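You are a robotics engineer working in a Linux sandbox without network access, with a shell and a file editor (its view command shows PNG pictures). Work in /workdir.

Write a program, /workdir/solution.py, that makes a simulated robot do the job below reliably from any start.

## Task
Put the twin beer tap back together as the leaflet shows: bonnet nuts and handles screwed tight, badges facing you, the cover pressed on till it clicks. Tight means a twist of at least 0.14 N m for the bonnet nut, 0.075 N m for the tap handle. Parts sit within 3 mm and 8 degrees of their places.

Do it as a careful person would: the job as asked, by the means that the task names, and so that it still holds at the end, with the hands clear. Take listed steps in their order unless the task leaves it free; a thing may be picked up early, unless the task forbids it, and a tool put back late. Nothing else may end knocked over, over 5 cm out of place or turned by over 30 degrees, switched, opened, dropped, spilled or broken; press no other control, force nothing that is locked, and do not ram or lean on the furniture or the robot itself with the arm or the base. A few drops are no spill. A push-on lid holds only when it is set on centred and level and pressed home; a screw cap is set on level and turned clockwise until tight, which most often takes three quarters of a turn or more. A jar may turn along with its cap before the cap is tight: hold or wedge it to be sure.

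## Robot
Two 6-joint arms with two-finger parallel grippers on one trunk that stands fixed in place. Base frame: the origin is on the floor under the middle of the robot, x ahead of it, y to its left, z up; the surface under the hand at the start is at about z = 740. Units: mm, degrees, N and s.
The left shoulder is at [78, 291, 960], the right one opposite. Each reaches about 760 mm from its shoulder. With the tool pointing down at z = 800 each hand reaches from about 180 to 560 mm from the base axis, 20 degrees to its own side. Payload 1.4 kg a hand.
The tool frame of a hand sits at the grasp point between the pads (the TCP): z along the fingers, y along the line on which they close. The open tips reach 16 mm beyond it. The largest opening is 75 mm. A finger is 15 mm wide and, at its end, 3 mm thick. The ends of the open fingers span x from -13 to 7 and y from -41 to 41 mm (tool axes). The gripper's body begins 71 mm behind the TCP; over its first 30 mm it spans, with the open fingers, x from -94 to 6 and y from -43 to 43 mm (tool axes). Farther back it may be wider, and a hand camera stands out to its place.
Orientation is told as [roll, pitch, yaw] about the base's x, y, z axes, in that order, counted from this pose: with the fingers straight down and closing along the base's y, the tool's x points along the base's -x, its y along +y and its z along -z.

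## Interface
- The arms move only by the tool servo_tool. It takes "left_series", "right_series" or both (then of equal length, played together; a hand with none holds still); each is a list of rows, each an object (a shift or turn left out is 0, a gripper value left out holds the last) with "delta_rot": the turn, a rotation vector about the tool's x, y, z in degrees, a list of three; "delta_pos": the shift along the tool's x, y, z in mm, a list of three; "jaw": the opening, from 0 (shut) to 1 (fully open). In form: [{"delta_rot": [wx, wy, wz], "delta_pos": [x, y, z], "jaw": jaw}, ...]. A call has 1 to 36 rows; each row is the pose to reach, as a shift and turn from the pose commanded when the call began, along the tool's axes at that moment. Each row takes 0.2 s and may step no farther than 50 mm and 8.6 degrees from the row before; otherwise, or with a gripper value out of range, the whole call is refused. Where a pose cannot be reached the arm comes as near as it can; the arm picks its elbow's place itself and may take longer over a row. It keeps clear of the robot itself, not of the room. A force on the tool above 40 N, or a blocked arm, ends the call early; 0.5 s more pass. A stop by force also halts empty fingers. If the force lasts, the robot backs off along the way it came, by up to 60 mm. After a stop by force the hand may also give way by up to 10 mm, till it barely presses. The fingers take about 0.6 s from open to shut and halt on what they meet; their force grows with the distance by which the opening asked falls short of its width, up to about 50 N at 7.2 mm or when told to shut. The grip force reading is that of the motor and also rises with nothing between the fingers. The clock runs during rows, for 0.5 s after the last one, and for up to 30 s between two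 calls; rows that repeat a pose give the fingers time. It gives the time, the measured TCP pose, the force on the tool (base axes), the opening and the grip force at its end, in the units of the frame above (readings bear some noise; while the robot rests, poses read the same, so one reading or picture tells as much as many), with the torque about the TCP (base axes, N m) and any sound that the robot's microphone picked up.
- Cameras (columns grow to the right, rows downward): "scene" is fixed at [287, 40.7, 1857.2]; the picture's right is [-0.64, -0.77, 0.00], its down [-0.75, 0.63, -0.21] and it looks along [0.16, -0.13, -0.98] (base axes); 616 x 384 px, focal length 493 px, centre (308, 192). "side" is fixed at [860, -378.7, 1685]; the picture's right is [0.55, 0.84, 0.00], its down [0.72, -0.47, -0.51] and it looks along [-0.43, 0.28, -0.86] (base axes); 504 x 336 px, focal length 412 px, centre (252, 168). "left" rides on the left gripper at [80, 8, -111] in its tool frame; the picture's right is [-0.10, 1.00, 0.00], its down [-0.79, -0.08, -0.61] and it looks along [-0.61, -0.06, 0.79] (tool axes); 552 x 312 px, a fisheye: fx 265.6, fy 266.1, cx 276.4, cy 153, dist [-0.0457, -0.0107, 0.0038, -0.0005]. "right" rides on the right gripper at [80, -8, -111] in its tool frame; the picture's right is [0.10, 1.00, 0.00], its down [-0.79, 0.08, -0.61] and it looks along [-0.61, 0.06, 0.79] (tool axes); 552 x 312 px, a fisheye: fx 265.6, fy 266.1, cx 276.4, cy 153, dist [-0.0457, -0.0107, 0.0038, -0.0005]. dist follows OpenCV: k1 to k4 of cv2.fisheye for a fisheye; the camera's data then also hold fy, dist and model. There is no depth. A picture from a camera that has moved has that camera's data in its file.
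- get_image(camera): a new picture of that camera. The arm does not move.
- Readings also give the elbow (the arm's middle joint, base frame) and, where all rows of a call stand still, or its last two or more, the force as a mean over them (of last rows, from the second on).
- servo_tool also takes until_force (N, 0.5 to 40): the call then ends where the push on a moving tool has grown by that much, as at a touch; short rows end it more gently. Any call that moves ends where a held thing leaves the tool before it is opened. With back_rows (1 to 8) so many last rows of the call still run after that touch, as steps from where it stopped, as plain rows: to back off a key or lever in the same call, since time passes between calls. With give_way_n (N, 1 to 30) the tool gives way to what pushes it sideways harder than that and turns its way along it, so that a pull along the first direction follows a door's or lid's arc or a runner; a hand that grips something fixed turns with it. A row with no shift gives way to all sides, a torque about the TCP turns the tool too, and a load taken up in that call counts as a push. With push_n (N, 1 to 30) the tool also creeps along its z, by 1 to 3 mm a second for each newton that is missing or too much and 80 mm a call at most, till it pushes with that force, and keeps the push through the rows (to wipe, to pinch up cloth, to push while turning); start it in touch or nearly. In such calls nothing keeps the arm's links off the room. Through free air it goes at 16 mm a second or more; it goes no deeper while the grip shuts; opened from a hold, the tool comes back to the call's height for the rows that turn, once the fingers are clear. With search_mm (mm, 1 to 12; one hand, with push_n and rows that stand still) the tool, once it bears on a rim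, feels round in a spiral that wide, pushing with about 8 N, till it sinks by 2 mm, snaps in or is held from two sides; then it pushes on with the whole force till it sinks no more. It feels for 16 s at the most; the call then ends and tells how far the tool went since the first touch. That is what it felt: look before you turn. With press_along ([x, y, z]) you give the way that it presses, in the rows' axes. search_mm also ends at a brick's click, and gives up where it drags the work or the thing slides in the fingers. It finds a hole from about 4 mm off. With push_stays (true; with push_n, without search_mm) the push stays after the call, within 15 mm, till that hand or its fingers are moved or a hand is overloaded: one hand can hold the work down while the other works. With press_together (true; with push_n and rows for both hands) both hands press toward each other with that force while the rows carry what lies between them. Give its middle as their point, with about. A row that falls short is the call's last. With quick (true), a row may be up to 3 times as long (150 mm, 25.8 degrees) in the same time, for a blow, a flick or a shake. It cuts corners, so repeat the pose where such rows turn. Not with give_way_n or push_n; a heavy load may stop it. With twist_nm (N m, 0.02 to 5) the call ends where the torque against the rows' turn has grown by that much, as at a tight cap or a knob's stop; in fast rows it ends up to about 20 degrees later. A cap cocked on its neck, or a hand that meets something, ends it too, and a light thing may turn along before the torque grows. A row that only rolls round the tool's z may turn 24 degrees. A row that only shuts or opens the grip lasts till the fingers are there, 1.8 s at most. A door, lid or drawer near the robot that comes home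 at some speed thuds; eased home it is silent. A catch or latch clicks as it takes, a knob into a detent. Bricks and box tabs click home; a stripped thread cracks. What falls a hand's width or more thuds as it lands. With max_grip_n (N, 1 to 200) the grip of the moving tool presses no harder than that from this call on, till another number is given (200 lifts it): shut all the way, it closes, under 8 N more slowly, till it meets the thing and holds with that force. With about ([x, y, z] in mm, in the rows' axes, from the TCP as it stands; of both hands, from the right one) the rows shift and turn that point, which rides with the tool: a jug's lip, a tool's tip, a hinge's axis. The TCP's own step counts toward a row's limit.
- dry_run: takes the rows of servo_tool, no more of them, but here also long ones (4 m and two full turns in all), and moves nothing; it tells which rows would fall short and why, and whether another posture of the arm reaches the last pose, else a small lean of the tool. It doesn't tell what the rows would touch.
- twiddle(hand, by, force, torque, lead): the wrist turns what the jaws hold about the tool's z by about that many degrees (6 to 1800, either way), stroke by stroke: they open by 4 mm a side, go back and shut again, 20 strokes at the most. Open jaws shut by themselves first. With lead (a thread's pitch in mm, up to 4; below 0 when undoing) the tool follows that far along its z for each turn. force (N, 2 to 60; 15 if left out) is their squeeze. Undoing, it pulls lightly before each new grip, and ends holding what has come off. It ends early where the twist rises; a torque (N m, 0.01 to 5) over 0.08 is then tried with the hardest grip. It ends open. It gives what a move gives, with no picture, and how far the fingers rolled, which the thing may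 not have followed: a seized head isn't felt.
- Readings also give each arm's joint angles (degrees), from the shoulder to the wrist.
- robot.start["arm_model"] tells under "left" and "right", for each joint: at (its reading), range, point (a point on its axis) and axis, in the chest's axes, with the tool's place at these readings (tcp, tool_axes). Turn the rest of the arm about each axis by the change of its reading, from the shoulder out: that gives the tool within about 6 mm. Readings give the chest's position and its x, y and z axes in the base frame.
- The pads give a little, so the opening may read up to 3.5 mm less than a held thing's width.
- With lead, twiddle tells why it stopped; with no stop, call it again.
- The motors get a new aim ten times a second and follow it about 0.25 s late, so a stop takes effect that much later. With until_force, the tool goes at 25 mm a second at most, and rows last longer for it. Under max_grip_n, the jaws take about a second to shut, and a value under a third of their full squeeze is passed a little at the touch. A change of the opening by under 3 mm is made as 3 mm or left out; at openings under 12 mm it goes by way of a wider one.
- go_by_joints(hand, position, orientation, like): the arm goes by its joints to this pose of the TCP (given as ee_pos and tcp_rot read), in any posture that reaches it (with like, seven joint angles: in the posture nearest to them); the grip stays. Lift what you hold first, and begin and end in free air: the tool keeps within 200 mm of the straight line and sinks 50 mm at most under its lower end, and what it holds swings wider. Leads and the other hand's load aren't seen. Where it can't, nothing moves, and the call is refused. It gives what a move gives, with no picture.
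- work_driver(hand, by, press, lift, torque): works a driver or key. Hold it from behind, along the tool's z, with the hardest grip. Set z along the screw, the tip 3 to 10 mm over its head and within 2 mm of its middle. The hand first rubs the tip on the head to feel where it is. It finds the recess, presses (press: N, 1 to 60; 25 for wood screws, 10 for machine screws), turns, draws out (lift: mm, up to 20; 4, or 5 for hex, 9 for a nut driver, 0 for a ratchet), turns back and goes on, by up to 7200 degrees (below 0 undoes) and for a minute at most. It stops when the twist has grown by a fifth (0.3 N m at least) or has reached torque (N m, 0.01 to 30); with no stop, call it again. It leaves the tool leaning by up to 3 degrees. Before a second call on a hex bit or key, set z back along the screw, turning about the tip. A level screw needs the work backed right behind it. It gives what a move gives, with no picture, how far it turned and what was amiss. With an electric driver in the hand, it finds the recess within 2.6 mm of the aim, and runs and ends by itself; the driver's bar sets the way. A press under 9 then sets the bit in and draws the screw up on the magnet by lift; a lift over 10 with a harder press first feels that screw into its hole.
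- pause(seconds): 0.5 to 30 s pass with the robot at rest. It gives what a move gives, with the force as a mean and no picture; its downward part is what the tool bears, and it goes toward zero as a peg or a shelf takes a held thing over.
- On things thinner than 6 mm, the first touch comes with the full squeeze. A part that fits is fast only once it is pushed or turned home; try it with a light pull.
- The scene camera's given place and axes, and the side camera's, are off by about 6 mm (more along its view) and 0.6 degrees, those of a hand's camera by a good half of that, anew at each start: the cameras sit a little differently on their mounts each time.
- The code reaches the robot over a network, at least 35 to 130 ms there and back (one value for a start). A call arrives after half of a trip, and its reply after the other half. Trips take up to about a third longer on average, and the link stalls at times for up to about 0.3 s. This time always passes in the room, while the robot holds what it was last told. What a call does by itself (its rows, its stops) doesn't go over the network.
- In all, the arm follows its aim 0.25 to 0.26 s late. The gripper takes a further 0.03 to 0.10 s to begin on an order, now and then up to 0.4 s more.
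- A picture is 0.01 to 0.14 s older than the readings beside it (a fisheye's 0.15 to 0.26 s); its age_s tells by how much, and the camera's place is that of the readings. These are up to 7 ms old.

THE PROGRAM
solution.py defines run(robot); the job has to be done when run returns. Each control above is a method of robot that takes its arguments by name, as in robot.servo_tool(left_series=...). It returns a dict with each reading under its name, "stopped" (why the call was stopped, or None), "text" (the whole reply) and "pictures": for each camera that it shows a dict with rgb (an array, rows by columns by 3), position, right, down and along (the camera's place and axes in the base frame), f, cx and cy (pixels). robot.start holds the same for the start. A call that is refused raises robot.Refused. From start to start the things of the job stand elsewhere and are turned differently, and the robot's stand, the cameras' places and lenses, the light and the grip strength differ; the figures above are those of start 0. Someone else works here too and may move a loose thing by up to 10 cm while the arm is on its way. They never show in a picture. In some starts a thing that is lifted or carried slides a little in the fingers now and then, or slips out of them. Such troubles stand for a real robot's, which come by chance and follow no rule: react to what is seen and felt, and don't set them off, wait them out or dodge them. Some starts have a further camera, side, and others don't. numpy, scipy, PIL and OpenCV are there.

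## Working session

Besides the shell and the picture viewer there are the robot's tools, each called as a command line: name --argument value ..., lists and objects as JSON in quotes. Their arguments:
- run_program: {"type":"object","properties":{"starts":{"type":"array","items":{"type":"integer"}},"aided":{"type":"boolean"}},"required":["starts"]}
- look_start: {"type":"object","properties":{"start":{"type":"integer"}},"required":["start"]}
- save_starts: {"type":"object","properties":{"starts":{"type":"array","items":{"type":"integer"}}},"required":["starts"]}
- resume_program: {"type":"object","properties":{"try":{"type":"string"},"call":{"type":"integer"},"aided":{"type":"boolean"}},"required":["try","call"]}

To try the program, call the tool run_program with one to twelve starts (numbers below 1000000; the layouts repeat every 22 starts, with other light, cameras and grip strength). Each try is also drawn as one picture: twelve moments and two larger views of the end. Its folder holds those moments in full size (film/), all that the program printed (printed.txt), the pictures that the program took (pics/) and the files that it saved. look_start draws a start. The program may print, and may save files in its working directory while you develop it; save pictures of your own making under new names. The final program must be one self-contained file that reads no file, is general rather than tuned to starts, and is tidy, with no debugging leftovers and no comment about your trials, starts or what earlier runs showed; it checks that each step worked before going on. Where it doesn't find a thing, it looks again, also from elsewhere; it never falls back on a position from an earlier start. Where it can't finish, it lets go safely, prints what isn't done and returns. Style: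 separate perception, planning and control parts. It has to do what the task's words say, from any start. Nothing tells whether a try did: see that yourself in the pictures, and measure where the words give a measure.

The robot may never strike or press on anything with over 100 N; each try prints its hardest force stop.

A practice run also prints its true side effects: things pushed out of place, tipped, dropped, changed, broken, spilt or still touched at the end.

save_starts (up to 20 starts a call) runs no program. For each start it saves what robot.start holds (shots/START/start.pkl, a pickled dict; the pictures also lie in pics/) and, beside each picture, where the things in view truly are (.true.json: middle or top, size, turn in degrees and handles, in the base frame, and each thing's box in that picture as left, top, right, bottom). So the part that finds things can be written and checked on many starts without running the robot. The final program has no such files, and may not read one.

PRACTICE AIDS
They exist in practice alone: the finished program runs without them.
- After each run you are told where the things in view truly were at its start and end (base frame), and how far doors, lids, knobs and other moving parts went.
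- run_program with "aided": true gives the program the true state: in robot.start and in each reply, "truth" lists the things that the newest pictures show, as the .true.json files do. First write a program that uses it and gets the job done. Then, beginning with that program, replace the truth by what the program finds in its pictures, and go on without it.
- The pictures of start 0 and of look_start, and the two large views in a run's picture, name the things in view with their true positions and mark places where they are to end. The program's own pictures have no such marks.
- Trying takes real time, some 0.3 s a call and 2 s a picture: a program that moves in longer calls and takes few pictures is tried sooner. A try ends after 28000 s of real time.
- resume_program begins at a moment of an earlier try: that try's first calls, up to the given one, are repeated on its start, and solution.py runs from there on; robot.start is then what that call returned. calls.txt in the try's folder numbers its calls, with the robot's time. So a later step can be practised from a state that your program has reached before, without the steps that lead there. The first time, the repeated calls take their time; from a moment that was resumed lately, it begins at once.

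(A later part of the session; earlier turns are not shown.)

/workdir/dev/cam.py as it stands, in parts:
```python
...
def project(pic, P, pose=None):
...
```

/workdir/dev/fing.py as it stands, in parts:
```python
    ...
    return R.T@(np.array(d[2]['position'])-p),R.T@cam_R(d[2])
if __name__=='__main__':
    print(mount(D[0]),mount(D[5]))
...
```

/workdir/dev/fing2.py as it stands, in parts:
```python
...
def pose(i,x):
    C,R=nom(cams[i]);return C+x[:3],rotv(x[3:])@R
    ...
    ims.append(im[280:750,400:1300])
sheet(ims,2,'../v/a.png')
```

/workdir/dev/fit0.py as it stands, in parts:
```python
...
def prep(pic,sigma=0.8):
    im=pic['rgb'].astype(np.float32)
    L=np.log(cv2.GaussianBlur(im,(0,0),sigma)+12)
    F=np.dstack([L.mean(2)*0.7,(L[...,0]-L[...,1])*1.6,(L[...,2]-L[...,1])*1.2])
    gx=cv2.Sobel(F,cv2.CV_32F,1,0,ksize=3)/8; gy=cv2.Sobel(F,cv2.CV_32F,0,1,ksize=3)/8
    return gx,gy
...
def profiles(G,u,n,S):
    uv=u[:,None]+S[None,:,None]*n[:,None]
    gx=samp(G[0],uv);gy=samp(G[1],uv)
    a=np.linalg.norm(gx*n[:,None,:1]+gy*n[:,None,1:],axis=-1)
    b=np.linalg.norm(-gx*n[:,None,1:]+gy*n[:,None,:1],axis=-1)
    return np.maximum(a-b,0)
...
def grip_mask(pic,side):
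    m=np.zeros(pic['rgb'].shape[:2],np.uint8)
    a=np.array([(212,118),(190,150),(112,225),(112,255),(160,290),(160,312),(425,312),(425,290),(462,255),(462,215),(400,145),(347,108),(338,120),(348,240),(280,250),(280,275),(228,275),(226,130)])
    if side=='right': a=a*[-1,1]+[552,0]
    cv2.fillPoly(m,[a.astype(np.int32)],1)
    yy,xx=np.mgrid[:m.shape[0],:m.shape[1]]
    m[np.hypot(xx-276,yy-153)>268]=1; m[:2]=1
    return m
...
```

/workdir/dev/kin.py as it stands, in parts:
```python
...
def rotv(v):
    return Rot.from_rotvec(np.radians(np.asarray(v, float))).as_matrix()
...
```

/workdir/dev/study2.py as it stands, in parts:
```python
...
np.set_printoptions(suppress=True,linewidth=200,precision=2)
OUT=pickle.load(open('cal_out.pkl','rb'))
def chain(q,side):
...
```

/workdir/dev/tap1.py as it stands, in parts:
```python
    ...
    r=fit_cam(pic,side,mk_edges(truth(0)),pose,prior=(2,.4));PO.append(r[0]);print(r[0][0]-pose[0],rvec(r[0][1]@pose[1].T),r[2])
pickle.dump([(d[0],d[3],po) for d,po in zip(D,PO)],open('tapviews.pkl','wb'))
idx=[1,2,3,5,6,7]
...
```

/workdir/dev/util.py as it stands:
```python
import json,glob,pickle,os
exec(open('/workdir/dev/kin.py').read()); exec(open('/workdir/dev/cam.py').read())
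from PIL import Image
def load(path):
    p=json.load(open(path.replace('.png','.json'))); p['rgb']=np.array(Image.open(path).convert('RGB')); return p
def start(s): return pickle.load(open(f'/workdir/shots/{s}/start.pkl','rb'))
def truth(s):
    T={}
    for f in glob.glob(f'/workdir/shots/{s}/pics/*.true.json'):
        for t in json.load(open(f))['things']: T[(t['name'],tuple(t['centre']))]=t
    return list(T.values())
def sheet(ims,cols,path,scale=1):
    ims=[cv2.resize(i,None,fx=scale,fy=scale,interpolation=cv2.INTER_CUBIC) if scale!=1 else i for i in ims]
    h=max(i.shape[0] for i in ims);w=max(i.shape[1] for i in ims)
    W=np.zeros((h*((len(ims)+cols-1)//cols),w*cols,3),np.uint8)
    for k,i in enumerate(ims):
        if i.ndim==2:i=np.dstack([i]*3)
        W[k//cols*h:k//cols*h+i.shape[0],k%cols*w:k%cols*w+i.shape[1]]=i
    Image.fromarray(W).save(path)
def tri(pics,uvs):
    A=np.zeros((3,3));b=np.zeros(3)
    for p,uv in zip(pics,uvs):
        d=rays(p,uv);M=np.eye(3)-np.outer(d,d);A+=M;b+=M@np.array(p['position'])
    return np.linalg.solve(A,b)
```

```bash
mkdir -p /workdir/src && cd /workdir/src && cat > a_geometry.py <<'E'
import math

import cv2
import numpy as np
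from scipy.spatial import ConvexHull
from scipy.spatial.transform import Rotation

# ----------------------------------------------------------------------------
# Geometry: frames, the arms' kinematics, solids
# ----------------------------------------------------------------------------

EX, EY, UP = np.eye(3)
TOOL_DOWN = np.diag([-1.0, 1.0, -1.0])
SIDES = ("left", "right")


def unit(v):
    v = np.asarray(v, float)
    return v / (np.linalg.norm(v, axis=-1, keepdims=True) + 1e-12)


def norm(v):
    return float(np.linalg.norm(v))


def cross(a, b):
    return np.array([a[1] * b[2] - a[2] * b[1], a[2] * b[0] - a[0] * b[2], a[0] * b[1] - a[1] * b[0]])


def rotation(vector):
    """The matrix of a rotation vector given in degrees."""
    return cv2.Rodrigues(np.radians(np.asarray(vector, float)))[0]


def turn_of(matrix):
    """The rotation vector, in degrees, of a matrix."""
    return np.degrees(Rotation.from_matrix(matrix).as_rotvec())


def rx(a):
    c, s = math.cos(math.radians(a)), math.sin(math.radians(a))
    return np.array([[1, 0, 0], [0, c, -s], [0, s, c]])


def ry(a):
    c, s = math.cos(math.radians(a)), math.sin(math.radians(a))
    return np.array([[c, 0, s], [0, 1, 0], [-s, 0, c]])


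def rz(a):
    c, s = math.cos(math.radians(a)), math.sin(math.radians(a))
    return np.array([[c, -s, 0], [s, c, 0], [0, 0, 1]])


def wrap(a):
    return (a + 180.0) % 360.0 - 180.0


def heading(v):
    return math.degrees(math.atan2(v[1], v[0]))


def angle(a, b):
    return math.degrees(math.acos(max(-1.0, min(1.0, float(unit(a) @ unit(b))))))


def swing(a, b):
    """The shortest rotation that takes direction a to direction b."""
    axis = cross(unit(a), unit(b))
    if norm(axis) < 1e-6:
        axis = cross(a, EX if abs(unit(a)[0]) < 0.7 else EY)
    return rotation(unit(axis) * angle(a, b))


class Pose:
    """A place p and an orientation R; `a @ b` chains poses, `a(points)` maps points."""

    __slots__ = ("p", "R")

    def __init__(self, p=(0, 0, 0), R=np.eye(3)):
        self.p, self.R = np.array(p, float), R

    def __matmul__(self, other):
        return Pose(self.p + self.R @ other.p, self.R @ other.R)

    def __call__(self, points):
        return np.asarray(points, float) @ self.R.T + self.p

    @property
    def inv(self):
        return Pose(-self.R.T @ self.p, self.R.T)

    @property
    def axis(self):
        return self.R[:, 2]

    def shifted(self, shift):
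        return Pose(self.p + shift, self.R)

    def turned(self, R, about=None):
        about = self.p if about is None else about
        return Pose(about + R @ (self.p - about), R @ self.R)

    def toward(self, other, share):
        return Pose(self.p + share * (other.p - self.p), rotation(share * turn_of(other.R @ self.R.T)) @ self.R)


def leaning(yaw, lean):
    """Tool orientation that faces `yaw` and leans forward by `lean` from straight down."""
    return rz(yaw) @ ry(-lean) @ TOOL_DOWN


UPPER_ARM, FOREARM, FOREARM_BEND, WRIST, HAND, CRANK = 264.0, 252.25, 13.75, 73.8, 166.4, 44.0
JOINT_LOW = np.array([-148.0, -88.0, 20.0, -88.0, 2.0, -118.0])
JOINT_HIGH = np.array([173.0, 118.0, 175.0, 88.0, 178.0, 118.0])


def sign_of(side):
    return 1.0 if side == "left" else -1.0


def shoulder(side):
    return np.array([60.0, 300.0 * sign_of(side), 960.0])


def arm_chain(q, side):
    """The tool's pose and the points shoulder, elbow, wrist pitch, wrist yaw at joint angles q."""
    s = sign_of(side)
    H = rz(-s * q[0])
    pitch = q[1] + q[2] + q[3]
    points = [shoulder(side) + 20.0 * H[:, 0]]
    for length, a in ((UPPER_ARM, q[1]), (FOREARM, q[1] + q[2] - FOREARM_BEND), (WRIST, pitch)):
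        points.append(points[-1] + length * (math.sin(math.radians(a)) * H[:, 0] + math.cos(math.radians(a)) * UP))
    R = H @ ry(pitch - 180) @ rx(s * (q[4] - 90)) @ TOOL_DOWN @ rz(-s * q[5])
    return Pose(points[-1] + HAND * R[:, 2] + CRANK * R[:, 0], R), np.array(points)


def forward(q, side):
    return arm_chain(q, side)[0]


def inverse(pose, side):
    """Joint angles for a tool pose, or None if it is farther than the arm is long."""
    s = sign_of(side)
    w = pose.p - HAND * pose.R[:, 2] - CRANK * pose.R[:, 0] - shoulder(side)
    yaw = heading(w)
    M = rz(-yaw) @ pose.R
    pitch = math.atan2(M[0, 2], M[2, 2]) % (2 * math.pi)
    c, n = math.cos(pitch), math.sin(pitch)
    roll = math.atan2(n * M[2, 1] - c * M[0, 1], c * M[0, 0] - n * M[2, 0])
    out, up = math.hypot(w[0], w[1]) - 20.0 - WRIST * n, w[2] - WRIST * c
    cos_elbow = (out * out + up * up - UPPER_ARM ** 2 - FOREARM ** 2) / (2 * UPPER_ARM * FOREARM)
    if abs(cos_elbow) > 1:
        return None
    elbow = math.acos(cos_elbow)
    lift = math.atan2(out, up) - math.atan2(FOREARM * math.sin(elbow), UPPER_ARM + FOREARM * cos_elbow)
    sideways = math.asin(max(-1.0, min(1.0, M[1, 2])))
    q = np.degrees([0.0, lift, elbow, pitch - lift - elbow, s * sideways, -s * roll])
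    return q + [-s * yaw, 0, FOREARM_BEND, -FOREARM_BEND, 90, 0]


def joint_room(q):
    """Degrees left to the nearest joint limit."""
    return -99.0 if q is None else float(min((q - JOINT_LOW).min(), (JOINT_HIGH - q).min()))


def hull_planes(points):
    planes = ConvexHull(points).equations
    return planes[np.unique(planes.round(4), axis=0, return_index=True)[1]]


def circle(count):
    a = np.arange(count) * 2 * np.pi / count
    return np.stack([np.cos(a), np.sin(a), 0 * a], 1)


def line_points(a, b, step):
    count = max(1, round(norm(b - a) / step))
    return a + ((np.arange(count) + 0.5) / count)[:, None] * (b - a), np.tile(unit(b - a), (count, 1))


class Box:
    """A box between two corners; its edges show in pictures unless step is None."""

    def __init__(self, low, high, step=4.0, solid=True, top_only=False):
        low, high = np.minimum(low, high).astype(float), np.maximum(low, high).astype(float)
        corners = np.array([[x, y, z] for x in (low[0], high[0]) for y in (low[1], high[1]) for z in (low[2], high[2])])
        self.solids = [hull_planes(corners)] if solid else []
        lines = [line_points(corners[i], corners[i | bit], step) for i in range(8) for bit in (1, 2, 4)
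                 if step and not i & bit and (i & 1 or not top_only)]
        self.lines = [np.concatenate(part) for part in zip(*lines)] if lines else [np.zeros((0, 3))] * 2

    def edges(self, eye):
        return self.lines


class Turned:
    """A turned solid. The profile's (radius, height) points run from the foot outward and up to the top."""

    def __init__(self, profile, pose=Pose(), step=2.5, smooth=(), solid=True):
        self.profile, self.pose, self.step = np.array(profile, float), pose, step
        self.runs = np.diff(self.profile, axis=0)
        self.normals = unit(self.runs[:, ::-1] * [1, -1])
        self.solids = []
        if solid:
            rising = np.flatnonzero(self.runs[:, 1] > 0)
            for group in np.split(rising, np.flatnonzero(np.diff(rising) > 1) + 1):
                levels = self.profile[group[0]:group[-1] + 2]
                self.solids.append(hull_planes(pose(np.concatenate([circle(12) * r + z * UP for r, z in levels]))))
        rings = [(k, circle(max(12, round(2 * np.pi * self.profile[k, 0] / step))))
                 for k in range(1, len(self.profile) - 1)] if step else []
        self.index = np.concatenate([np.full(len(ring), k) for k, ring in rings] or [np.zeros(0, int)])
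        self.outward = np.concatenate([ring for _, ring in rings] or [np.zeros((0, 3))])
        self.points = self.outward * self.profile[self.index, :1] + self.profile[self.index, 1:] * UP
        self.sharp = ~np.isin(self.index, smooth)

    def edges(self, eye):
        """Points and tangents of the creases and the outline as seen from `eye`."""
        if not self.step:
            return self.points, self.points
        eye = self.pose.inv(eye)
        sight = eye - self.points
        sight = np.stack([(sight * self.outward).sum(1), sight[:, 2]], 1)
        below = (sight * self.normals[self.index - 1]).sum(1) > 0
        above = (sight * self.normals[self.index]).sum(1) > 0
        keep = (below != above) | (below & above & self.sharp)
        points, tangents = [self.points[keep]], [self.outward[keep][:, [1, 0, 2]] * [-1, 1, 0]]
        distance, bearing = math.hypot(eye[0], eye[1]) + 1e-9, math.atan2(eye[1], eye[0])
        for start, run, (nr, nz) in zip(self.profile, self.runs, self.normals):
            graze = (nr * start[0] - nz * (eye[2] - start[1])) / (nr * distance) if nr > 0.2 else 2.0
            if abs(graze) < 1 and norm(run) > 0.6 * self.step:
                for a in (bearing + math.acos(graze), bearing - math.acos(graze)):
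                    plane = np.array([[math.cos(a), math.sin(a), 0], [0, 0, 1]])
                    line = line_points(start @ plane, (start + run) @ plane, self.step)
                    points.append(line[0])
                    tangents.append(line[1])
        return self.pose(np.concatenate(points)), np.concatenate(tangents) @ self.pose.R.T


def rod(radius, low, high, pose=Pose(), **options):
    return Turned([(0, low), (radius, low), (radius, high), (0, high)], pose, **options)


class Solids:
    """A set of convex solids, each given by its planes."""

    def __init__(self, solids):
        self.list = list(solids)
        self.planes = np.concatenate(self.list or [np.array([[0, 0, 1, 1e6]])]).astype(np.float32)
        self.starts = np.cumsum([0] + [len(s) for s in self.list[:-1]])

    def distance(self, points):
        """For each point, no more than its distance to the nearest solid; negative inside."""
        heights = self.planes[:, :3] @ np.asarray(points, np.float32).T + self.planes[:, 3:]
        return np.maximum.reduceat(heights, self.starts, axis=0).min(0)

    def hide(self, points, eye, shrink=0.3):
        """Which points cannot be seen from `eye`."""
        at_point = self.planes[:, :3] @ np.asarray(points, np.float32).T + self.planes[:, 3:] + shrink
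        at_eye = (self.planes[:, :3] @ np.asarray(eye, np.float32) + self.planes[:, 3] + shrink)[:, None]
        crossing = at_point / (at_point - at_eye + 1e-9)
        enter = np.where(at_point > 0, np.where(at_eye > 0, 2.0, crossing), 0.0)
        leave = np.where(at_eye > 0, crossing, 1.0)
        enter = np.maximum.reduceat(enter, self.starts, axis=0)
        return (enter < np.minimum(np.minimum.reduceat(leave, self.starts, axis=0), 1.0)).any(0)


class Shape:
    """A rigid thing made of boxes and turned solids."""

    def __init__(self, *pieces):
        self.pieces = pieces
        self.solids = [solid for piece in pieces for solid in piece.solids]
        self.body = Solids(self.solids)

    def edges(self, pose, eye):
        """The edge points and tangents, in the shape's own frame, that it does not hide itself."""
        eye = pose.inv(eye)
        points, tangents = (np.concatenate(part) for part in zip(*(piece.edges(eye) for piece in self.pieces)))
        seen = ~self.body.hide(points, eye)
        return points[seen], tangents[seen]

    def at(self, pose):
        """The planes of its solids when it has this pose."""
        moved = []
        for planes in self.solids:
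            normals = planes[:, :3] @ pose.R.T
            moved.append(np.column_stack([normals, planes[:, 3] - normals @ pose.p]))
        return moved
E
cd ../dev && cat > tap2.py <<'E'
from util import *
exec(open('fit0.py').read())
exec(open('../src/a_geometry.py').read())
from scipy.spatial import cKDTree
np.set_printoptions(suppress=True,linewidth=200,precision=2)
PAR=dict(plx0=-57,plx1=48,ply=109,plz=6,poy=36,pow=6,pox=21,mr=24,mz=62,ml=103,br=21.5,bz=94,gr=18,gz=103,sy=70,sx=9,sw=13,sz=102,hx=3.5,hw=7.5,
 nx=-76,ny=70,nr=12,tr=14,tz0=89,tz=98,ir=9.7,fz=62,fr=13,c0=-22,c1=-37,cr=17,f1=-102,d0=-98,dr=14,spx=-132,spr=7,spz=17,slx=6,sly=3,slz=93,
 lbx=14,lby=14,lbz=38,bbx=7,bby=14,bbz=24,pegr=3,pegz=20,bdz=52,bdr=25)
def tap_shape(P):
    g=type('g',(),P);pc=[Box((g.plx0,-g.ply,0),(g.plx1,g.ply,g.plz),6),rod(g.mr,-g.ml,g.ml,Pose((0,0,g.mz),rx(90)),step=5),
      Turned([(g.br,g.mz+15),(g.br,g.bz),(g.gr,g.bz)]),Turned([(g.gr,g.bz),(g.gr,g.gz-1),(g.gr-1,g.gz),(0,g.gz)],smooth=(1,))]
    for s in(1,-1):
        ax=Pose((0,s*g.ny,g.fz),ry(90));nk=Pose((g.nx,s*g.ny,0))
        pc+=[Box((-g.pox,s*g.poy-g.pow,g.plz),(g.pox,s*g.poy+g.pow,g.mz-15)),Box((-g.sx,s*g.sy-g.sw,g.mz),(g.sx,s*g.sy+g.sw,g.sz),2.5),Box((-g.hx,s*g.sy-g.hw,g.sz-1),(g.hx,s*g.sy+g.hw,g.sz),2,False,True),
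          rod(g.cr,g.c1,-10,ax,step=4),rod(g.fr,g.f1,-10,ax,step=4),Turned([(g.nr,g.fz),(g.nr,g.tz0),(0,g.tz0)],nk,smooth=(1,)),Turned([(g.nr,g.tz0),(g.tr,g.tz0),(g.tr,g.tz),(g.ir,g.tz),(g.ir,g.tz-4)],nk,step=2),
          Turned([(0,g.spz),(g.spr,g.spz),(g.spr,g.fz-20)],Pose((g.spx,s*g.ny,0))),rod(7,-128,-100,ax,step=None)]
    return Shape(*pc)
def board_shape(P,s):
    g=type('g',(),P)
    return Shape(Box((-75,-115,0),(75,115,10),7),Box((40-g.lbx,-g.lby,10),(40+g.lbx,g.lby,g.lbz)),Box((40-g.bbx,-75*s-g.bby,10),(40+g.bbx,-75*s+g.bby,g.bbz)),rod(g.pegr,10,g.pegz,Pose((40,75*s,0))),
       rod(g.bdr,-4,4,Pose((40,-75*s,g.bdz),ry(90)),smooth=(1,2)),rod(5,38,84,Pose((40,0,0)),step=None))
def flat(v): return Pose((v[0],v[1],740),rz(v[2]))
def boards(s):
    T=[t for t in truth(s) if t['name']=='ball lever'];T.sort(key=lambda t:-t['centre'][1])
    return [np.r_[np.array(t['centre'][:2])-40*rz(t['yaw']+90)[:2,0],t['yaw']+90] for t in T]
if __name__=='__main__':
  OUT=pickle.load(open('cal_out.pkl','rb'))
  V=[(0,side,pic,po) for side,pic,po in pickle.load(open('tapviews.pkl','rb'))]+[(0,d[0],d[8],d[5]) for d in OUT[0] if d[2][0]>330]
  L=np.array([[583.2,-60.6,0.1],*boards(0)]);L0=L.copy()
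  keys=list(PAR);P0=np.array([PAR[k] for k in keys],float);Pv=P0.copy();X=np.zeros((len(V),6));G=[prep(v[2],.7) for v in V]
  def shapes(pv):
    P=dict(zip(keys,pv));return [tap_shape(P),board_shape(P,1),board_shape(P,-1)]
  for s in(2.5,2,1.5,1.2,1,.8,.8):
    SH=shapes(Pv);SP=[shapes(Pv+.02*np.eye(len(keys))[k]) for k in range(len(keys))];K=len(keys)+9
    H=np.diag(np.r_[np.full(len(keys),1/3**2),[1e-2]*3,[1,1,4]*2]);b=-H@np.r_[Pv-P0,(L-L0).ravel()];keep=[];U=[]
    for i,(st,side,pic,po) in enumerate(V):
        mk=lambda x:(po[0]+x[:3],rotv(x[3:])@po[1]);pose=mk(X[i]);mask=grip_mask(pic,side);Js=[];Jp=[];Es=[];us=[]
        occ=Solids([q for j in range(3) for q in SH[j].at(flat(L[j]))])
        for j in range(3):
            F=flat(L[j]);Pl,T=SH[j].edges(F,pose[0]);P=F(Pl);u,n=normals(pic,P,T@F.R.T,pose)
            ok=(u[:,0]>2)&(u[:,0]<549)&(u[:,1]>2)&(u[:,1]<309)&~occ.hide(P,pose[0]);ok[ok]=mask[u[ok,1].astype(int),u[ok,0].astype(int)]==0
            if ok.sum()<5:continue
            Pl,P,u,n=Pl[ok],P[ok],u[ok],n[ok];d=lambda Q,ps=pose:((project(pic,Q,ps)-u)*n).sum(1)
            J=np.zeros((len(P),K));eye=F.inv(pose[0])
            for k in range(len(keys)):
                if (keys[k][:2] in('lb','bb','pe','bd'))!=(j>0):continue
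                Q=np.concatenate([pc.edges(eye)[0] for pc in SP[k][j].pieces]);dd,ii=cKDTree(Q).query(Pl);J[:,k]=np.where(dd<.05,d(F(Q[ii]))/.02,0)
            for k in range(3):J[:,len(keys)+3*j+k]=d(flat(L[j]+.01*np.eye(3)[k])(Pl))/.01
            Js.append(J);Jp.append(np.stack([d(P,mk(X[i]+.01*np.eye(6)[k]))/.01 for k in range(6)],1));us.append(u)
            S=np.arange(-3*s-1,3*s+1.01,.25);Es.append(np.minimum(profiles(G[i],u,n,S),.2)**2*np.exp(-.5*(S/s)**2))
        Js,Jp,E=map(np.concatenate,(Js,Jp,Es));tot=E.sum(1)*.25/s;m=(E*S).sum(1)/(E.sum(1)+1e-12)*1.4;w=tot/(tot+.002)/s**2/4;U.append(np.concatenate(us))
        W0=np.diag([1/3**2]*3+[1/.5**2]*3);A=np.linalg.inv(Jp.T@(Jp*w[:,None])+W0);B=Jp.T@(Js*w[:,None]);c=Jp.T@(w*m)-W0@X[i]
        H+=Js.T@(Js*w[:,None])-B.T@A@B;b+=Js.T@(w*m)-B.T@A@c;keep.append((A,B,c))
    dz=np.linalg.solve(H,b);Pv+=dz[:len(keys)];L+=dz[len(keys):].reshape(3,3)
    for i,(A,B,c) in enumerate(keep):X[i]+=A@(c-B@dz)
  print({k:round(float(v),1) for k,v in zip(keys,Pv)});print(L,L-L0,X.mean(0),X.std(0))
  pickle.dump((dict(zip(keys,Pv)),L),open('tap.pkl','wb'))
  ims=[]
  for i in(3,2,4,13):
    im=cv2.resize(V[i][2]['rgb'],None,fx=3,fy=3,interpolation=cv2.INTER_CUBIC)
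    for a in (U[i]+.5)*3-.5:cv2.circle(im,tuple(np.round(a).astype(int)),1,(255,0,255),-1)
    ims.append(im[0:560,380:1280][::-1,::-1])
  sheet(ims,2,'../v/a.png')
E
export OMP_NUM_THREADS=1 OPENBLAS_NUM_THREADS=1; time python3 tap2.py
```

```text
{'plx0': -56.1, 'plx1': 39.7, 'ply': 110.1, 'plz': 3.3, 'poy': 36.2, 'pow': 7.0, 'pox': 21.4, 'mr': 22.1, 'mz': 61.7, 'ml': 105.2, 'br': 20.3, 'bz': 93.8, 'gr': 16.9, 'gz': 101.7, 'sy': 70.0, 'sx': 8.1, 'sw': 11.9, 'sz': 101.4, 'hx': 7.1, 'hw': 12.3, 'nx': -76.0, 'ny': 70.0, 'nr': 11.4, 'tr': 12.6, 'tz0': 87.2, 'tz': 98.1, 'ir': 11.7, 'fz': 61.5, 'fr': 11.9, 'c0': -22.0, 'c1': -40.5, 'cr': 16.3, 'f1': -102.3, 'd0': -98.0, 'dr': 14.0, 'spx': -129.5, 'spr': 4.2, 'spz': 12.9, 'slx': 6.0, 'sly': 3.0, 'slz': 93.0, 'lbx': 12.9, 'lby': 13.9, 'lbz': 41.6, 'bbx': 6.3, 'bby': 15.1, 'bbz': 30.9, 'pegr': 3.0, 'pegz': 20.0, 'bdz': 52.3, 'bdr': 24.2}
[[ 582.89  -60.05   -0.09]
 [ 505.76  184.89    4.75]
 [ 500.12 -338.09    1.08]] [[-0.31  0.55 -0.19]
 [-1.39 -0.62 -0.25]
 [-1.88  1.61  0.08]] [ 0.63 -0.19 -1.09  0.04  0.2  -0.  ] [1.44 1.85 1.58 0.21 0.27 0.13]
real	0m44.301s
user	0m42.230s
sys	0m1.859s
```

View /workdir/v/a.png

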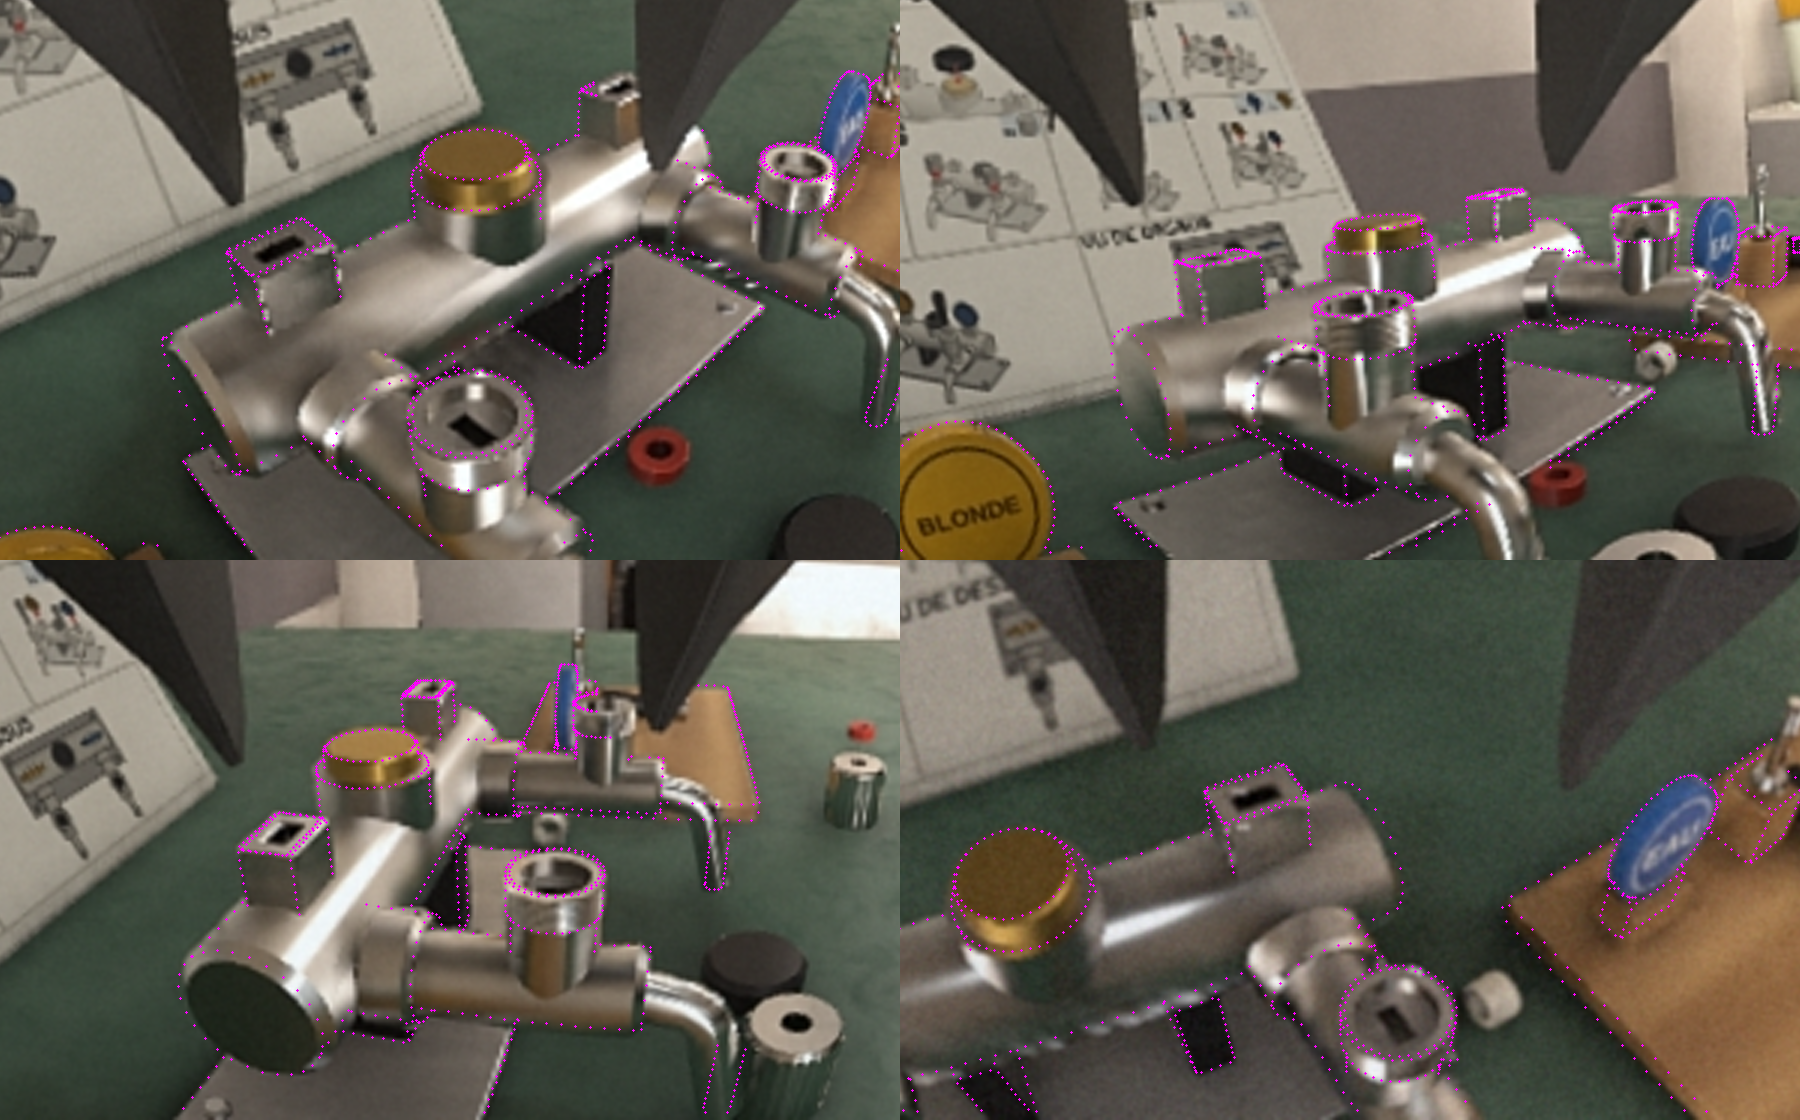

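```bash
cd /workdir/src && cat > b_models.py <<'E'


# ----------------------------------------------------------------------------
# Models: the tap, the boards, the parts and the hands (mm)
# ----------------------------------------------------------------------------

TABLE, PLATE_TOP, BOARD_TOP = 740.0, 6.0, 10.0
NECK_X, TAP_Y, NECK_TOP, BOSS_TOP, SOCKET_TOP = -76.0, 70.0, 98.0, 102.0, 102.0


def on_table(x, y, yaw):
    return Pose((x, y, TABLE), rz(yaw))


def tap_shape():
    """The bare tap. Its frame lies on the table under the brass boss; the spouts point along -x."""
    pieces = [Box((-56, -110, 0), (40, 110, PLATE_TOP), 6, top_only=True),
              Turned([(0, -105), (19.5, -105), (22, -102.5), (22, 102.5), (19.5, 105), (0, 105)],
                     Pose((0, 0, 62), rx(90)), 5, smooth=(1, 4)),
              Turned([(20.3, 77), (20.3, 94), (17, 94)]),
              Turned([(17, 94), (17, BOSS_TOP), (0, BOSS_TOP)], step=2)]
    for s in (1, -1):
        y = s * TAP_Y
        barrel, neck = Pose((0, y, 62), ry(90)), Pose((NECK_X, y, 0))
        pieces += [Box((-22, s * 29, PLATE_TOP), (22, s * 43, 47)),
                   Box((-8, y - 12, 62), (8, y + 12, SOCKET_TOP), 2.5),
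                   Box((-3, y - 7.5, SOCKET_TOP - 1), (3, y + 7.5, SOCKET_TOP), 2, solid=False, top_only=True),
                   rod(16.3, -40, -10, barrel, step=4), rod(12, -103, -10, barrel, step=4),
                   rod(6.5, -128, -100, barrel, step=None), rod(6.5, 13, 60, Pose((-129.5, y, 0)), step=None),
                   Turned([(11.5, 62), (11.5, 87.5), (0, 87.5)], neck, smooth=(1,)),
                   Turned([(11.5, 87.5), (12.8, 87.5), (12.8, NECK_TOP), (9.7, NECK_TOP), (9.7, 94)], neck, 2)]
    return Shape(*pieces)


def board_shape(s):
    """A parts board; s is 1 for the one on the left. The blocks stand on the far side, +x."""
    return Shape(Box((-75, -115, 0), (75, 115, BOARD_TOP), 7), Box((27, -14, BOARD_TOP), (53, 14, 38)),
                 Box((33.5, -75 * s - 15, BOARD_TOP), (46.5, -75 * s + 15, 26)),
                 rod(3, BOARD_TOP, 20, Pose((40, 75 * s, 0)), step=None))


TAP = tap_shape()
BOARDS = {"left": board_shape(1), "right": board_shape(-1)}

FINGER_TIP = 16.3
FINGER_BACK = np.array([[5.9, 3.3, 16.3], [6.0, 3.9, 10.4], [6.2, 5.3, 2.4], [6.3, 6.5, -5.6], [6.5, 8.1, -13.6],
                        [6.7, 12.1, -23.6], [6.9, 16.0, -33.6], [7.1, 19.9, -43.6]])
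FINGER_SLOPE = np.array([[-6.2, -0.4, 10.4], [-15.5, 0.0, 2.4], [-24.8, 0.5, -8.6], [-37.4, 1.3, -23.6],
                         [-50.2, 2.0, -38.6]])
FINGER_LEVELS = np.array([[16.3, -4.0, 6.0, 3.3], [2.4, -15.5, 6.2, 5.3], [-13.6, -29.0, 6.5, 8.1],
                          [-43.6, -55.0, 7.0, 20.0], [-71.0, -85.0, 7.0, 25.0]])


def finger_outline(width):
    """Edge points and tangents of both fingers that show in the hand's own camera."""
    lines = []
    for chain in (FINGER_BACK, FINGER_SLOPE, np.array([[5.9, 0.0, FINGER_TIP], [5.9, 3.0, FINGER_TIP]])):
        for s in (1, -1):
            corners = (chain + [0, width / 2, 0]) * [1, s, 1]
            lines += [line_points(a, b, min(2.0, norm(b - a) / 3)) for a, b in zip(corners, corners[1:])]
    return [np.concatenate(part) for part in zip(*lines)]


def finger_corners(level, width, s):
    z, slope, back, thick = level
    return [(x, s * (width / 2 + y), z) for x, y in ((slope, 0), (back, 0), (back, thick), (slope, 0.6 * thick))]


def hand_solids(width):
    """The fingers and the palm in the tool frame."""
    solids = Box((-94, -50, -101), (8, 50, -69)).solids
    for s in (1, -1):
        for a, b in zip(FINGER_LEVELS, FINGER_LEVELS[1:]):
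            solids.append(hull_planes(np.array(finger_corners(a, width, s) + finger_corners(b, width, s))))
    return solids
E
cat > c_fit.py <<'E'


# ----------------------------------------------------------------------------
# Perception: pictures, and fitting the edges of a model to them
# ----------------------------------------------------------------------------

def look_up(image, uv):
    """Values of an image at pixel positions of any shape; zero outside it."""
    flat = np.ascontiguousarray(uv, np.float32).reshape(-1, 2)
    rows = np.resize(flat, (-(-len(flat) // 256) or 1, 256, 2)) if len(flat) else np.zeros((1, 256, 2), np.float32)
    found = cv2.remap(image, rows, None, cv2.INTER_LINEAR, borderMode=cv2.BORDER_CONSTANT)
    return found.reshape((-1,) + image.shape[2:])[:len(flat)].reshape(uv.shape[:-1] + image.shape[2:])


class Picture:
    """A picture with its lens and the best known pose of its camera."""

    def __init__(self, data):
        self.rgb = np.asarray(data["rgb"])[..., :3]
        self.focal = np.array([data["f"], data.get("fy", data["f"])], float)
        self.middle = np.array([data["cx"], data["cy"]], float)
        self.dist = list(data["dist"]) if data.get("model") == "fisheye" else None
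        left, _, right = np.linalg.svd(np.array([data["right"], data["down"], data["along"]], float).T)
        self.camera = Pose(data["position"], left @ right)
        self.tool = self.side = None
        self.free = np.zeros(self.rgb.shape[:2], np.float32)
        self.free[2:-2, 2:-2] = 1
        if self.dist:
            v, u = np.mgrid[:self.rgb.shape[0], :self.rgb.shape[1]]
            self.free[np.hypot(u - self.middle[0], v - self.middle[1]) > self.focal[0]] = 0
        self.smooth = cv2.GaussianBlur(self.rgb.astype(np.float32), (0, 0), 0.7)
        red, green, blue = cv2.split(self.smooth)
        light = (red + green + blue) / 3
        level = cv2.GaussianBlur(light, (0, 0), 4)[..., None] + 20
        layers = np.dstack([0.7 * light, 1.6 * (red - green), 1.2 * (blue - green)])
        self.slope_u = cv2.Sobel(layers, cv2.CV_32F, 1, 0) / (8 * level)
        self.slope_v = cv2.Sobel(layers, cv2.CV_32F, 0, 1) / (8 * level)

    def _bend(self, t):
        k, t2 = self.dist, t * t
        return 1 + t2 * (k[0] + t2 * (k[1] + t2 * (k[2] + t2 * k[3])))

    def lens(self, points):
        """Pixels of points given in the camera's frame."""
        if self.dist:
            off = np.hypot(points[..., 0], points[..., 1]) + 1e-9
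            t = np.minimum(np.arctan2(off, points[..., 2]), 1.6)
            scale = t * self._bend(t) / off
        else:
            scale = 1 / np.maximum(points[..., 2], 1.0)
        return self.middle + self.focal * points[..., :2] * scale[..., None]

    def pixels(self, points):
        return self.lens(self.camera.inv(points))

    def rays(self, uv):
        flat = (np.asarray(uv, float) - self.middle) / self.focal
        depth = np.ones(flat.shape[:-1])
        if self.dist:
            t = off = np.minimum(np.linalg.norm(flat, axis=-1), 1.3) + 1e-9
            for _ in range(8):
                t = off / self._bend(t)
            depth = off / np.tan(t)
        return unit(np.concatenate([flat, depth[..., None]], -1)) @ self.camera.R.T

    def at_height(self, uv, z):
        rays = self.rays(uv)
        return self.camera.p + rays * ((z - self.camera.p[2]) / np.minimum(rays[..., 2], -0.02))[..., None]

    def scale_at(self, point):
        """Pixels per millimetre at a point."""
        return self.focal[0] / norm(point - self.camera.p)

    def cover(self, points, margin):
        """Marks the outline round these points as hidden."""
        hull = cv2.convexHull(np.clip(self.pixels(points), -2000, 3000).round().astype(np.int32))
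        cv2.fillConvexPoly(self.free, hull, 0)
        cv2.polylines(self.free, [hull], True, 0, 2 * margin + 1)

    def edge_strength(self, uv, normals):
        """How clearly the picture has an edge at these pixels that runs across these normals."""
        du, dv = look_up(self.slope_u, uv), look_up(self.slope_v, uv)
        nu, nv = normals[..., :1].astype(np.float32), normals[..., 1:].astype(np.float32)
        across, along = du * nu + dv * nv, dv * nu - du * nv
        return np.maximum(np.sqrt((across * across).sum(-1)) - 0.7 * np.sqrt((along * along).sum(-1)), 0)


class Outline:
    """Edge points of one thing in one picture, linearised about the thing's pose in the camera's frame."""

    def __init__(self, picture, points, tangents, pose, weight=1.0, free=None):
        self.picture, self.pose = picture, pose
        seen = pose(points)
        uv = picture.lens(seen)
        keep = look_up(picture.free if free is None else free, uv) > 0.9
        seen, self.uv = seen[keep], uv[keep]
        slope = np.stack([picture.lens(seen + 0.01 * axis) - self.uv for axis in np.eye(3)], -1) / 0.01
        along = np.einsum("nij,nj->ni", slope, tangents[keep] @ pose.R.T)
        self.normals = unit(along[:, ::-1] * [1, -1])
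        shift = np.einsum("ni,nij->nj", self.normals, slope)
        self.jacobian = np.hstack([shift, np.radians(np.cross(seen - pose.p, shift))])
        self.weight = np.minimum(np.linalg.norm(along, axis=1) / 1.2, 1.0) * weight

    def profiles(self, reach, step):
        offsets = np.arange(-reach, reach + 1e-6, step)
        uv = self.uv[:, None] + offsets[None, :, None] * self.normals[:, None]
        return offsets, self.picture.edge_strength(uv, self.normals[:, None])

    def edges_near(self, reach):
        """Offsets along the normals, and how likely an edge lies at each (zero except at peaks)."""
        offsets, strength = self.profiles(reach, 0.5)
        before, here, after = strength[:, :-2], strength[:, 1:-1], strength[:, 2:]
        peak = (here > before) & (here >= after)
        fine = 0.25 * (after - before) / np.maximum(2 * here - before - after, 1e-6)
        return offsets[1:-1] + np.where(peak, fine, 0), np.where(peak, here ** 2 / (here ** 2 + 0.04 ** 2), 0)


def twist_between(a, b):
    spin = b.R @ a.R.T
    return np.r_[b.p - a.p, np.degrees([spin[2, 1] - spin[1, 2], spin[0, 2] - spin[2, 0], spin[1, 0] - spin[0, 1]]) / 2]


def fit_edges(poses_of, outlines_of, mean, information, spreads, start=None, search=0):
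    """Finds the state at which model edges lie on picture edges, under a Gaussian prior.

    poses_of(x) gives each thing's pose in its camera's frame and outlines_of(x, poses) their Outlines.
    The spreads (pixels) narrow from round to round; `search` is the reach of a random search before them.
    Returns the state, its information matrix and, for each outline, (its weight on edges, its whole weight).
    """
    x = np.array(mean if start is None else start, float)
    posterior, support = information, []
    random = np.random.default_rng(0)
    for spread in ([None] if search else []) + list(spreads):
        poses = poses_of(x)
        outlines = outlines_of(x, poses)
        nudged = [poses_of(x + 1e-3 * axis) for axis in np.eye(len(x))]
        J = np.concatenate([o.jacobian @ np.array([twist_between(poses[i], n[i]) for n in nudged]).T * 1e3
                            for i, o in enumerate(outlines)])
        weight = np.concatenate([o.weight for o in outlines])
        if len(J) < 8:
            return x, information, [(0.0, 0.0)] * len(outlines)
        if spread is None:
            strength = np.concatenate([o.profiles(search, 1.0)[1] for o in outlines])
            thin = slice(None, None, len(J) // 500 + 1)
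            strength = (np.minimum(strength, 0.08) * weight[:, None])[thin].astype(np.float32)
            centre, root = mean - x, np.linalg.cholesky(np.linalg.inv(information))
            for blur, shrink in ((3.0, 1.2), (2.2, 0.5), (1.5, 0.25), (1.0, 0.12)):
                tries = centre + shrink * random.standard_normal((3000, len(x))) @ root.T
                index = np.clip(tries @ J[thin].T + search + 0.5, 0, 2 * search).astype(np.int32)
                scores = cv2.GaussianBlur(strength, (13, 1), blur)[np.arange(len(strength)), index].sum(1)
                centre = tries[np.argmax(scores)]
            x = x + centre
            continue
        offsets, likely = (np.concatenate(part) for part in zip(*(o.edges_near(2.5 * spread + 1) for o in outlines)))
        step = np.zeros(len(x))
        for _ in range(6):
            share = likely * np.exp(-0.5 * ((offsets - (J @ step)[:, None]) / spread) ** 2)
            total = share.sum(1)
            found = total / (total + 0.15)
            pull = found * weight / spread ** 2 / 3
            posterior = information + J.T @ (J * pull[:, None])
            target = (share * offsets).sum(1) / (total + 1e-9)
            step = np.linalg.solve(posterior, J.T @ (pull * target) + information @ (mean - x))
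        x = x + step
        ends = np.cumsum([len(o.uv) for o in outlines])[:-1]
        support = [(float(a @ b), float(b.sum())) for a, b in zip(np.split(np.minimum(total, 1), ends), np.split(weight, ends))]
    return x, posterior, support


def information_of(*deviations):
    return np.diag(1.0 / np.concatenate([np.atleast_1d(d) for d in deviations]).astype(float) ** 2)


def nudged_pose(pose, x):
    """The pose shifted by x[:3] and turned about its own origin by x[3:6]."""
    return Pose(pose.p + x[:3], rotation(x[3:6]) @ pose.R)
E
cd ../dev; cat > lib.py <<'E'
import os
os.environ['OMP_NUM_THREADS']='1';os.environ['OPENBLAS_NUM_THREADS']='1'
import json,glob,pickle,time,sys
from PIL import Image
for _f in sorted(glob.glob('/workdir/src/[a-y]_*.py')): exec(compile(open(_f).read(),_f,'exec'))
np.set_printoptions(suppress=True,linewidth=200,precision=2)
_u=open('/workdir/dev/util.py').read();exec(_u[_u.index('def load'):_u.index('def tri')])
def zoom(pic,uv=None,box=None,k=3,col=(255,0,255),gamma=1):
    im=pic.rgb if gamma==1 else (255*(pic.rgb/255)**gamma).astype(np.uint8)
    x0,y0,x1,y1=[int(v) for v in box] if box is not None else (0,0,im.shape[1],im.shape[0])
    M=np.array([[k,0,-x0*k+(k-1)/2],[0,k,-y0*k+(k-1)/2]],float)
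    im=cv2.warpAffine(im,M,(int((x1-x0)*k),int((y1-y0)*k)),flags=cv2.INTER_CUBIC)
    if uv is not None:
        for U,c in (uv if isinstance(uv,list) else [(uv,col)]):
            for a in U@M[:,:2].T+M[:,2]:
                if abs(a).max()<1e4: cv2.circle(im,tuple(np.round(a).astype(int)),1 if k>=3 else 0,c,-1)
    return im
def label(im,t): cv2.putText(im,str(t),(3,13),0,.45,(255,255,0),1,cv2.LINE_AA);return im
E
cat > col.py <<'E'
from lib import *
import collections
ims=[];pts=collections.defaultdict(list)
def feats(pic):
    L=np.log(pic.smooth+8);a=L[...,0]-L[...,1];b=L[...,2]-L[...,1];l=L.mean(2)
    g=np.stack(np.meshgrid(np.arange(250,700,6.),np.arange(-450,450,6.),[740.]),-1).reshape(-1,3);uv=pic.pixels(g);uv=uv[look_up(pic.free,uv)>.9]
    F=np.dstack([a,b,l]);v=look_up(F,uv);v=v[v[:,0]<np.percentile(v[:,0],30)+.04];return F,np.median(v,0)
for s in range(20):
    d=start(s)
    for c in('scene','side','left','right'):
        pic=Picture(d['pictures'][c]);F,m=feats(pic);pts['mat'].append(m)
        for t in json.load(open(f'../shots/{s}/pics/000_{c}.true.json'))['things']:
            x0,y0,x1,y1=t['box'];v=(F[y0:y1,x0:x1]-m).reshape(-1,3)
            if len(v)<30:continue
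            n=t['name'];k=max(3,len(v)//5)
            key={'seat ring':-v[:,2],'friction ring':-v[:,0],'beer badge':v[:,1],'water badge':-v[:,1],'manifold cover':v[:,2]-2*v[:,0],'tap handle':v[:,2]-2*v[:,0]*(v[:,0]<.4),'parts board':-v[:,0],'bonnet nut':-v[:,2]}.get(n)
            if key is not None:pts[n].append(np.median(v[np.argsort(key)[:k]],0))
for k,v in pts.items():print(k.ljust(16),len(v),*np.percentile(v,[3,50,97],axis=0).T)
E
python3 col.py
```

```text
Traceback (most recent call last):
  File "/workdir/dev/col.py", line 13, in <module>
    x0,y0,x1,y1=t['box'];v=(F[y0:y1,x0:x1]-m).reshape(-1,3)
                ~^^^^^^^
KeyError: 'box'
```

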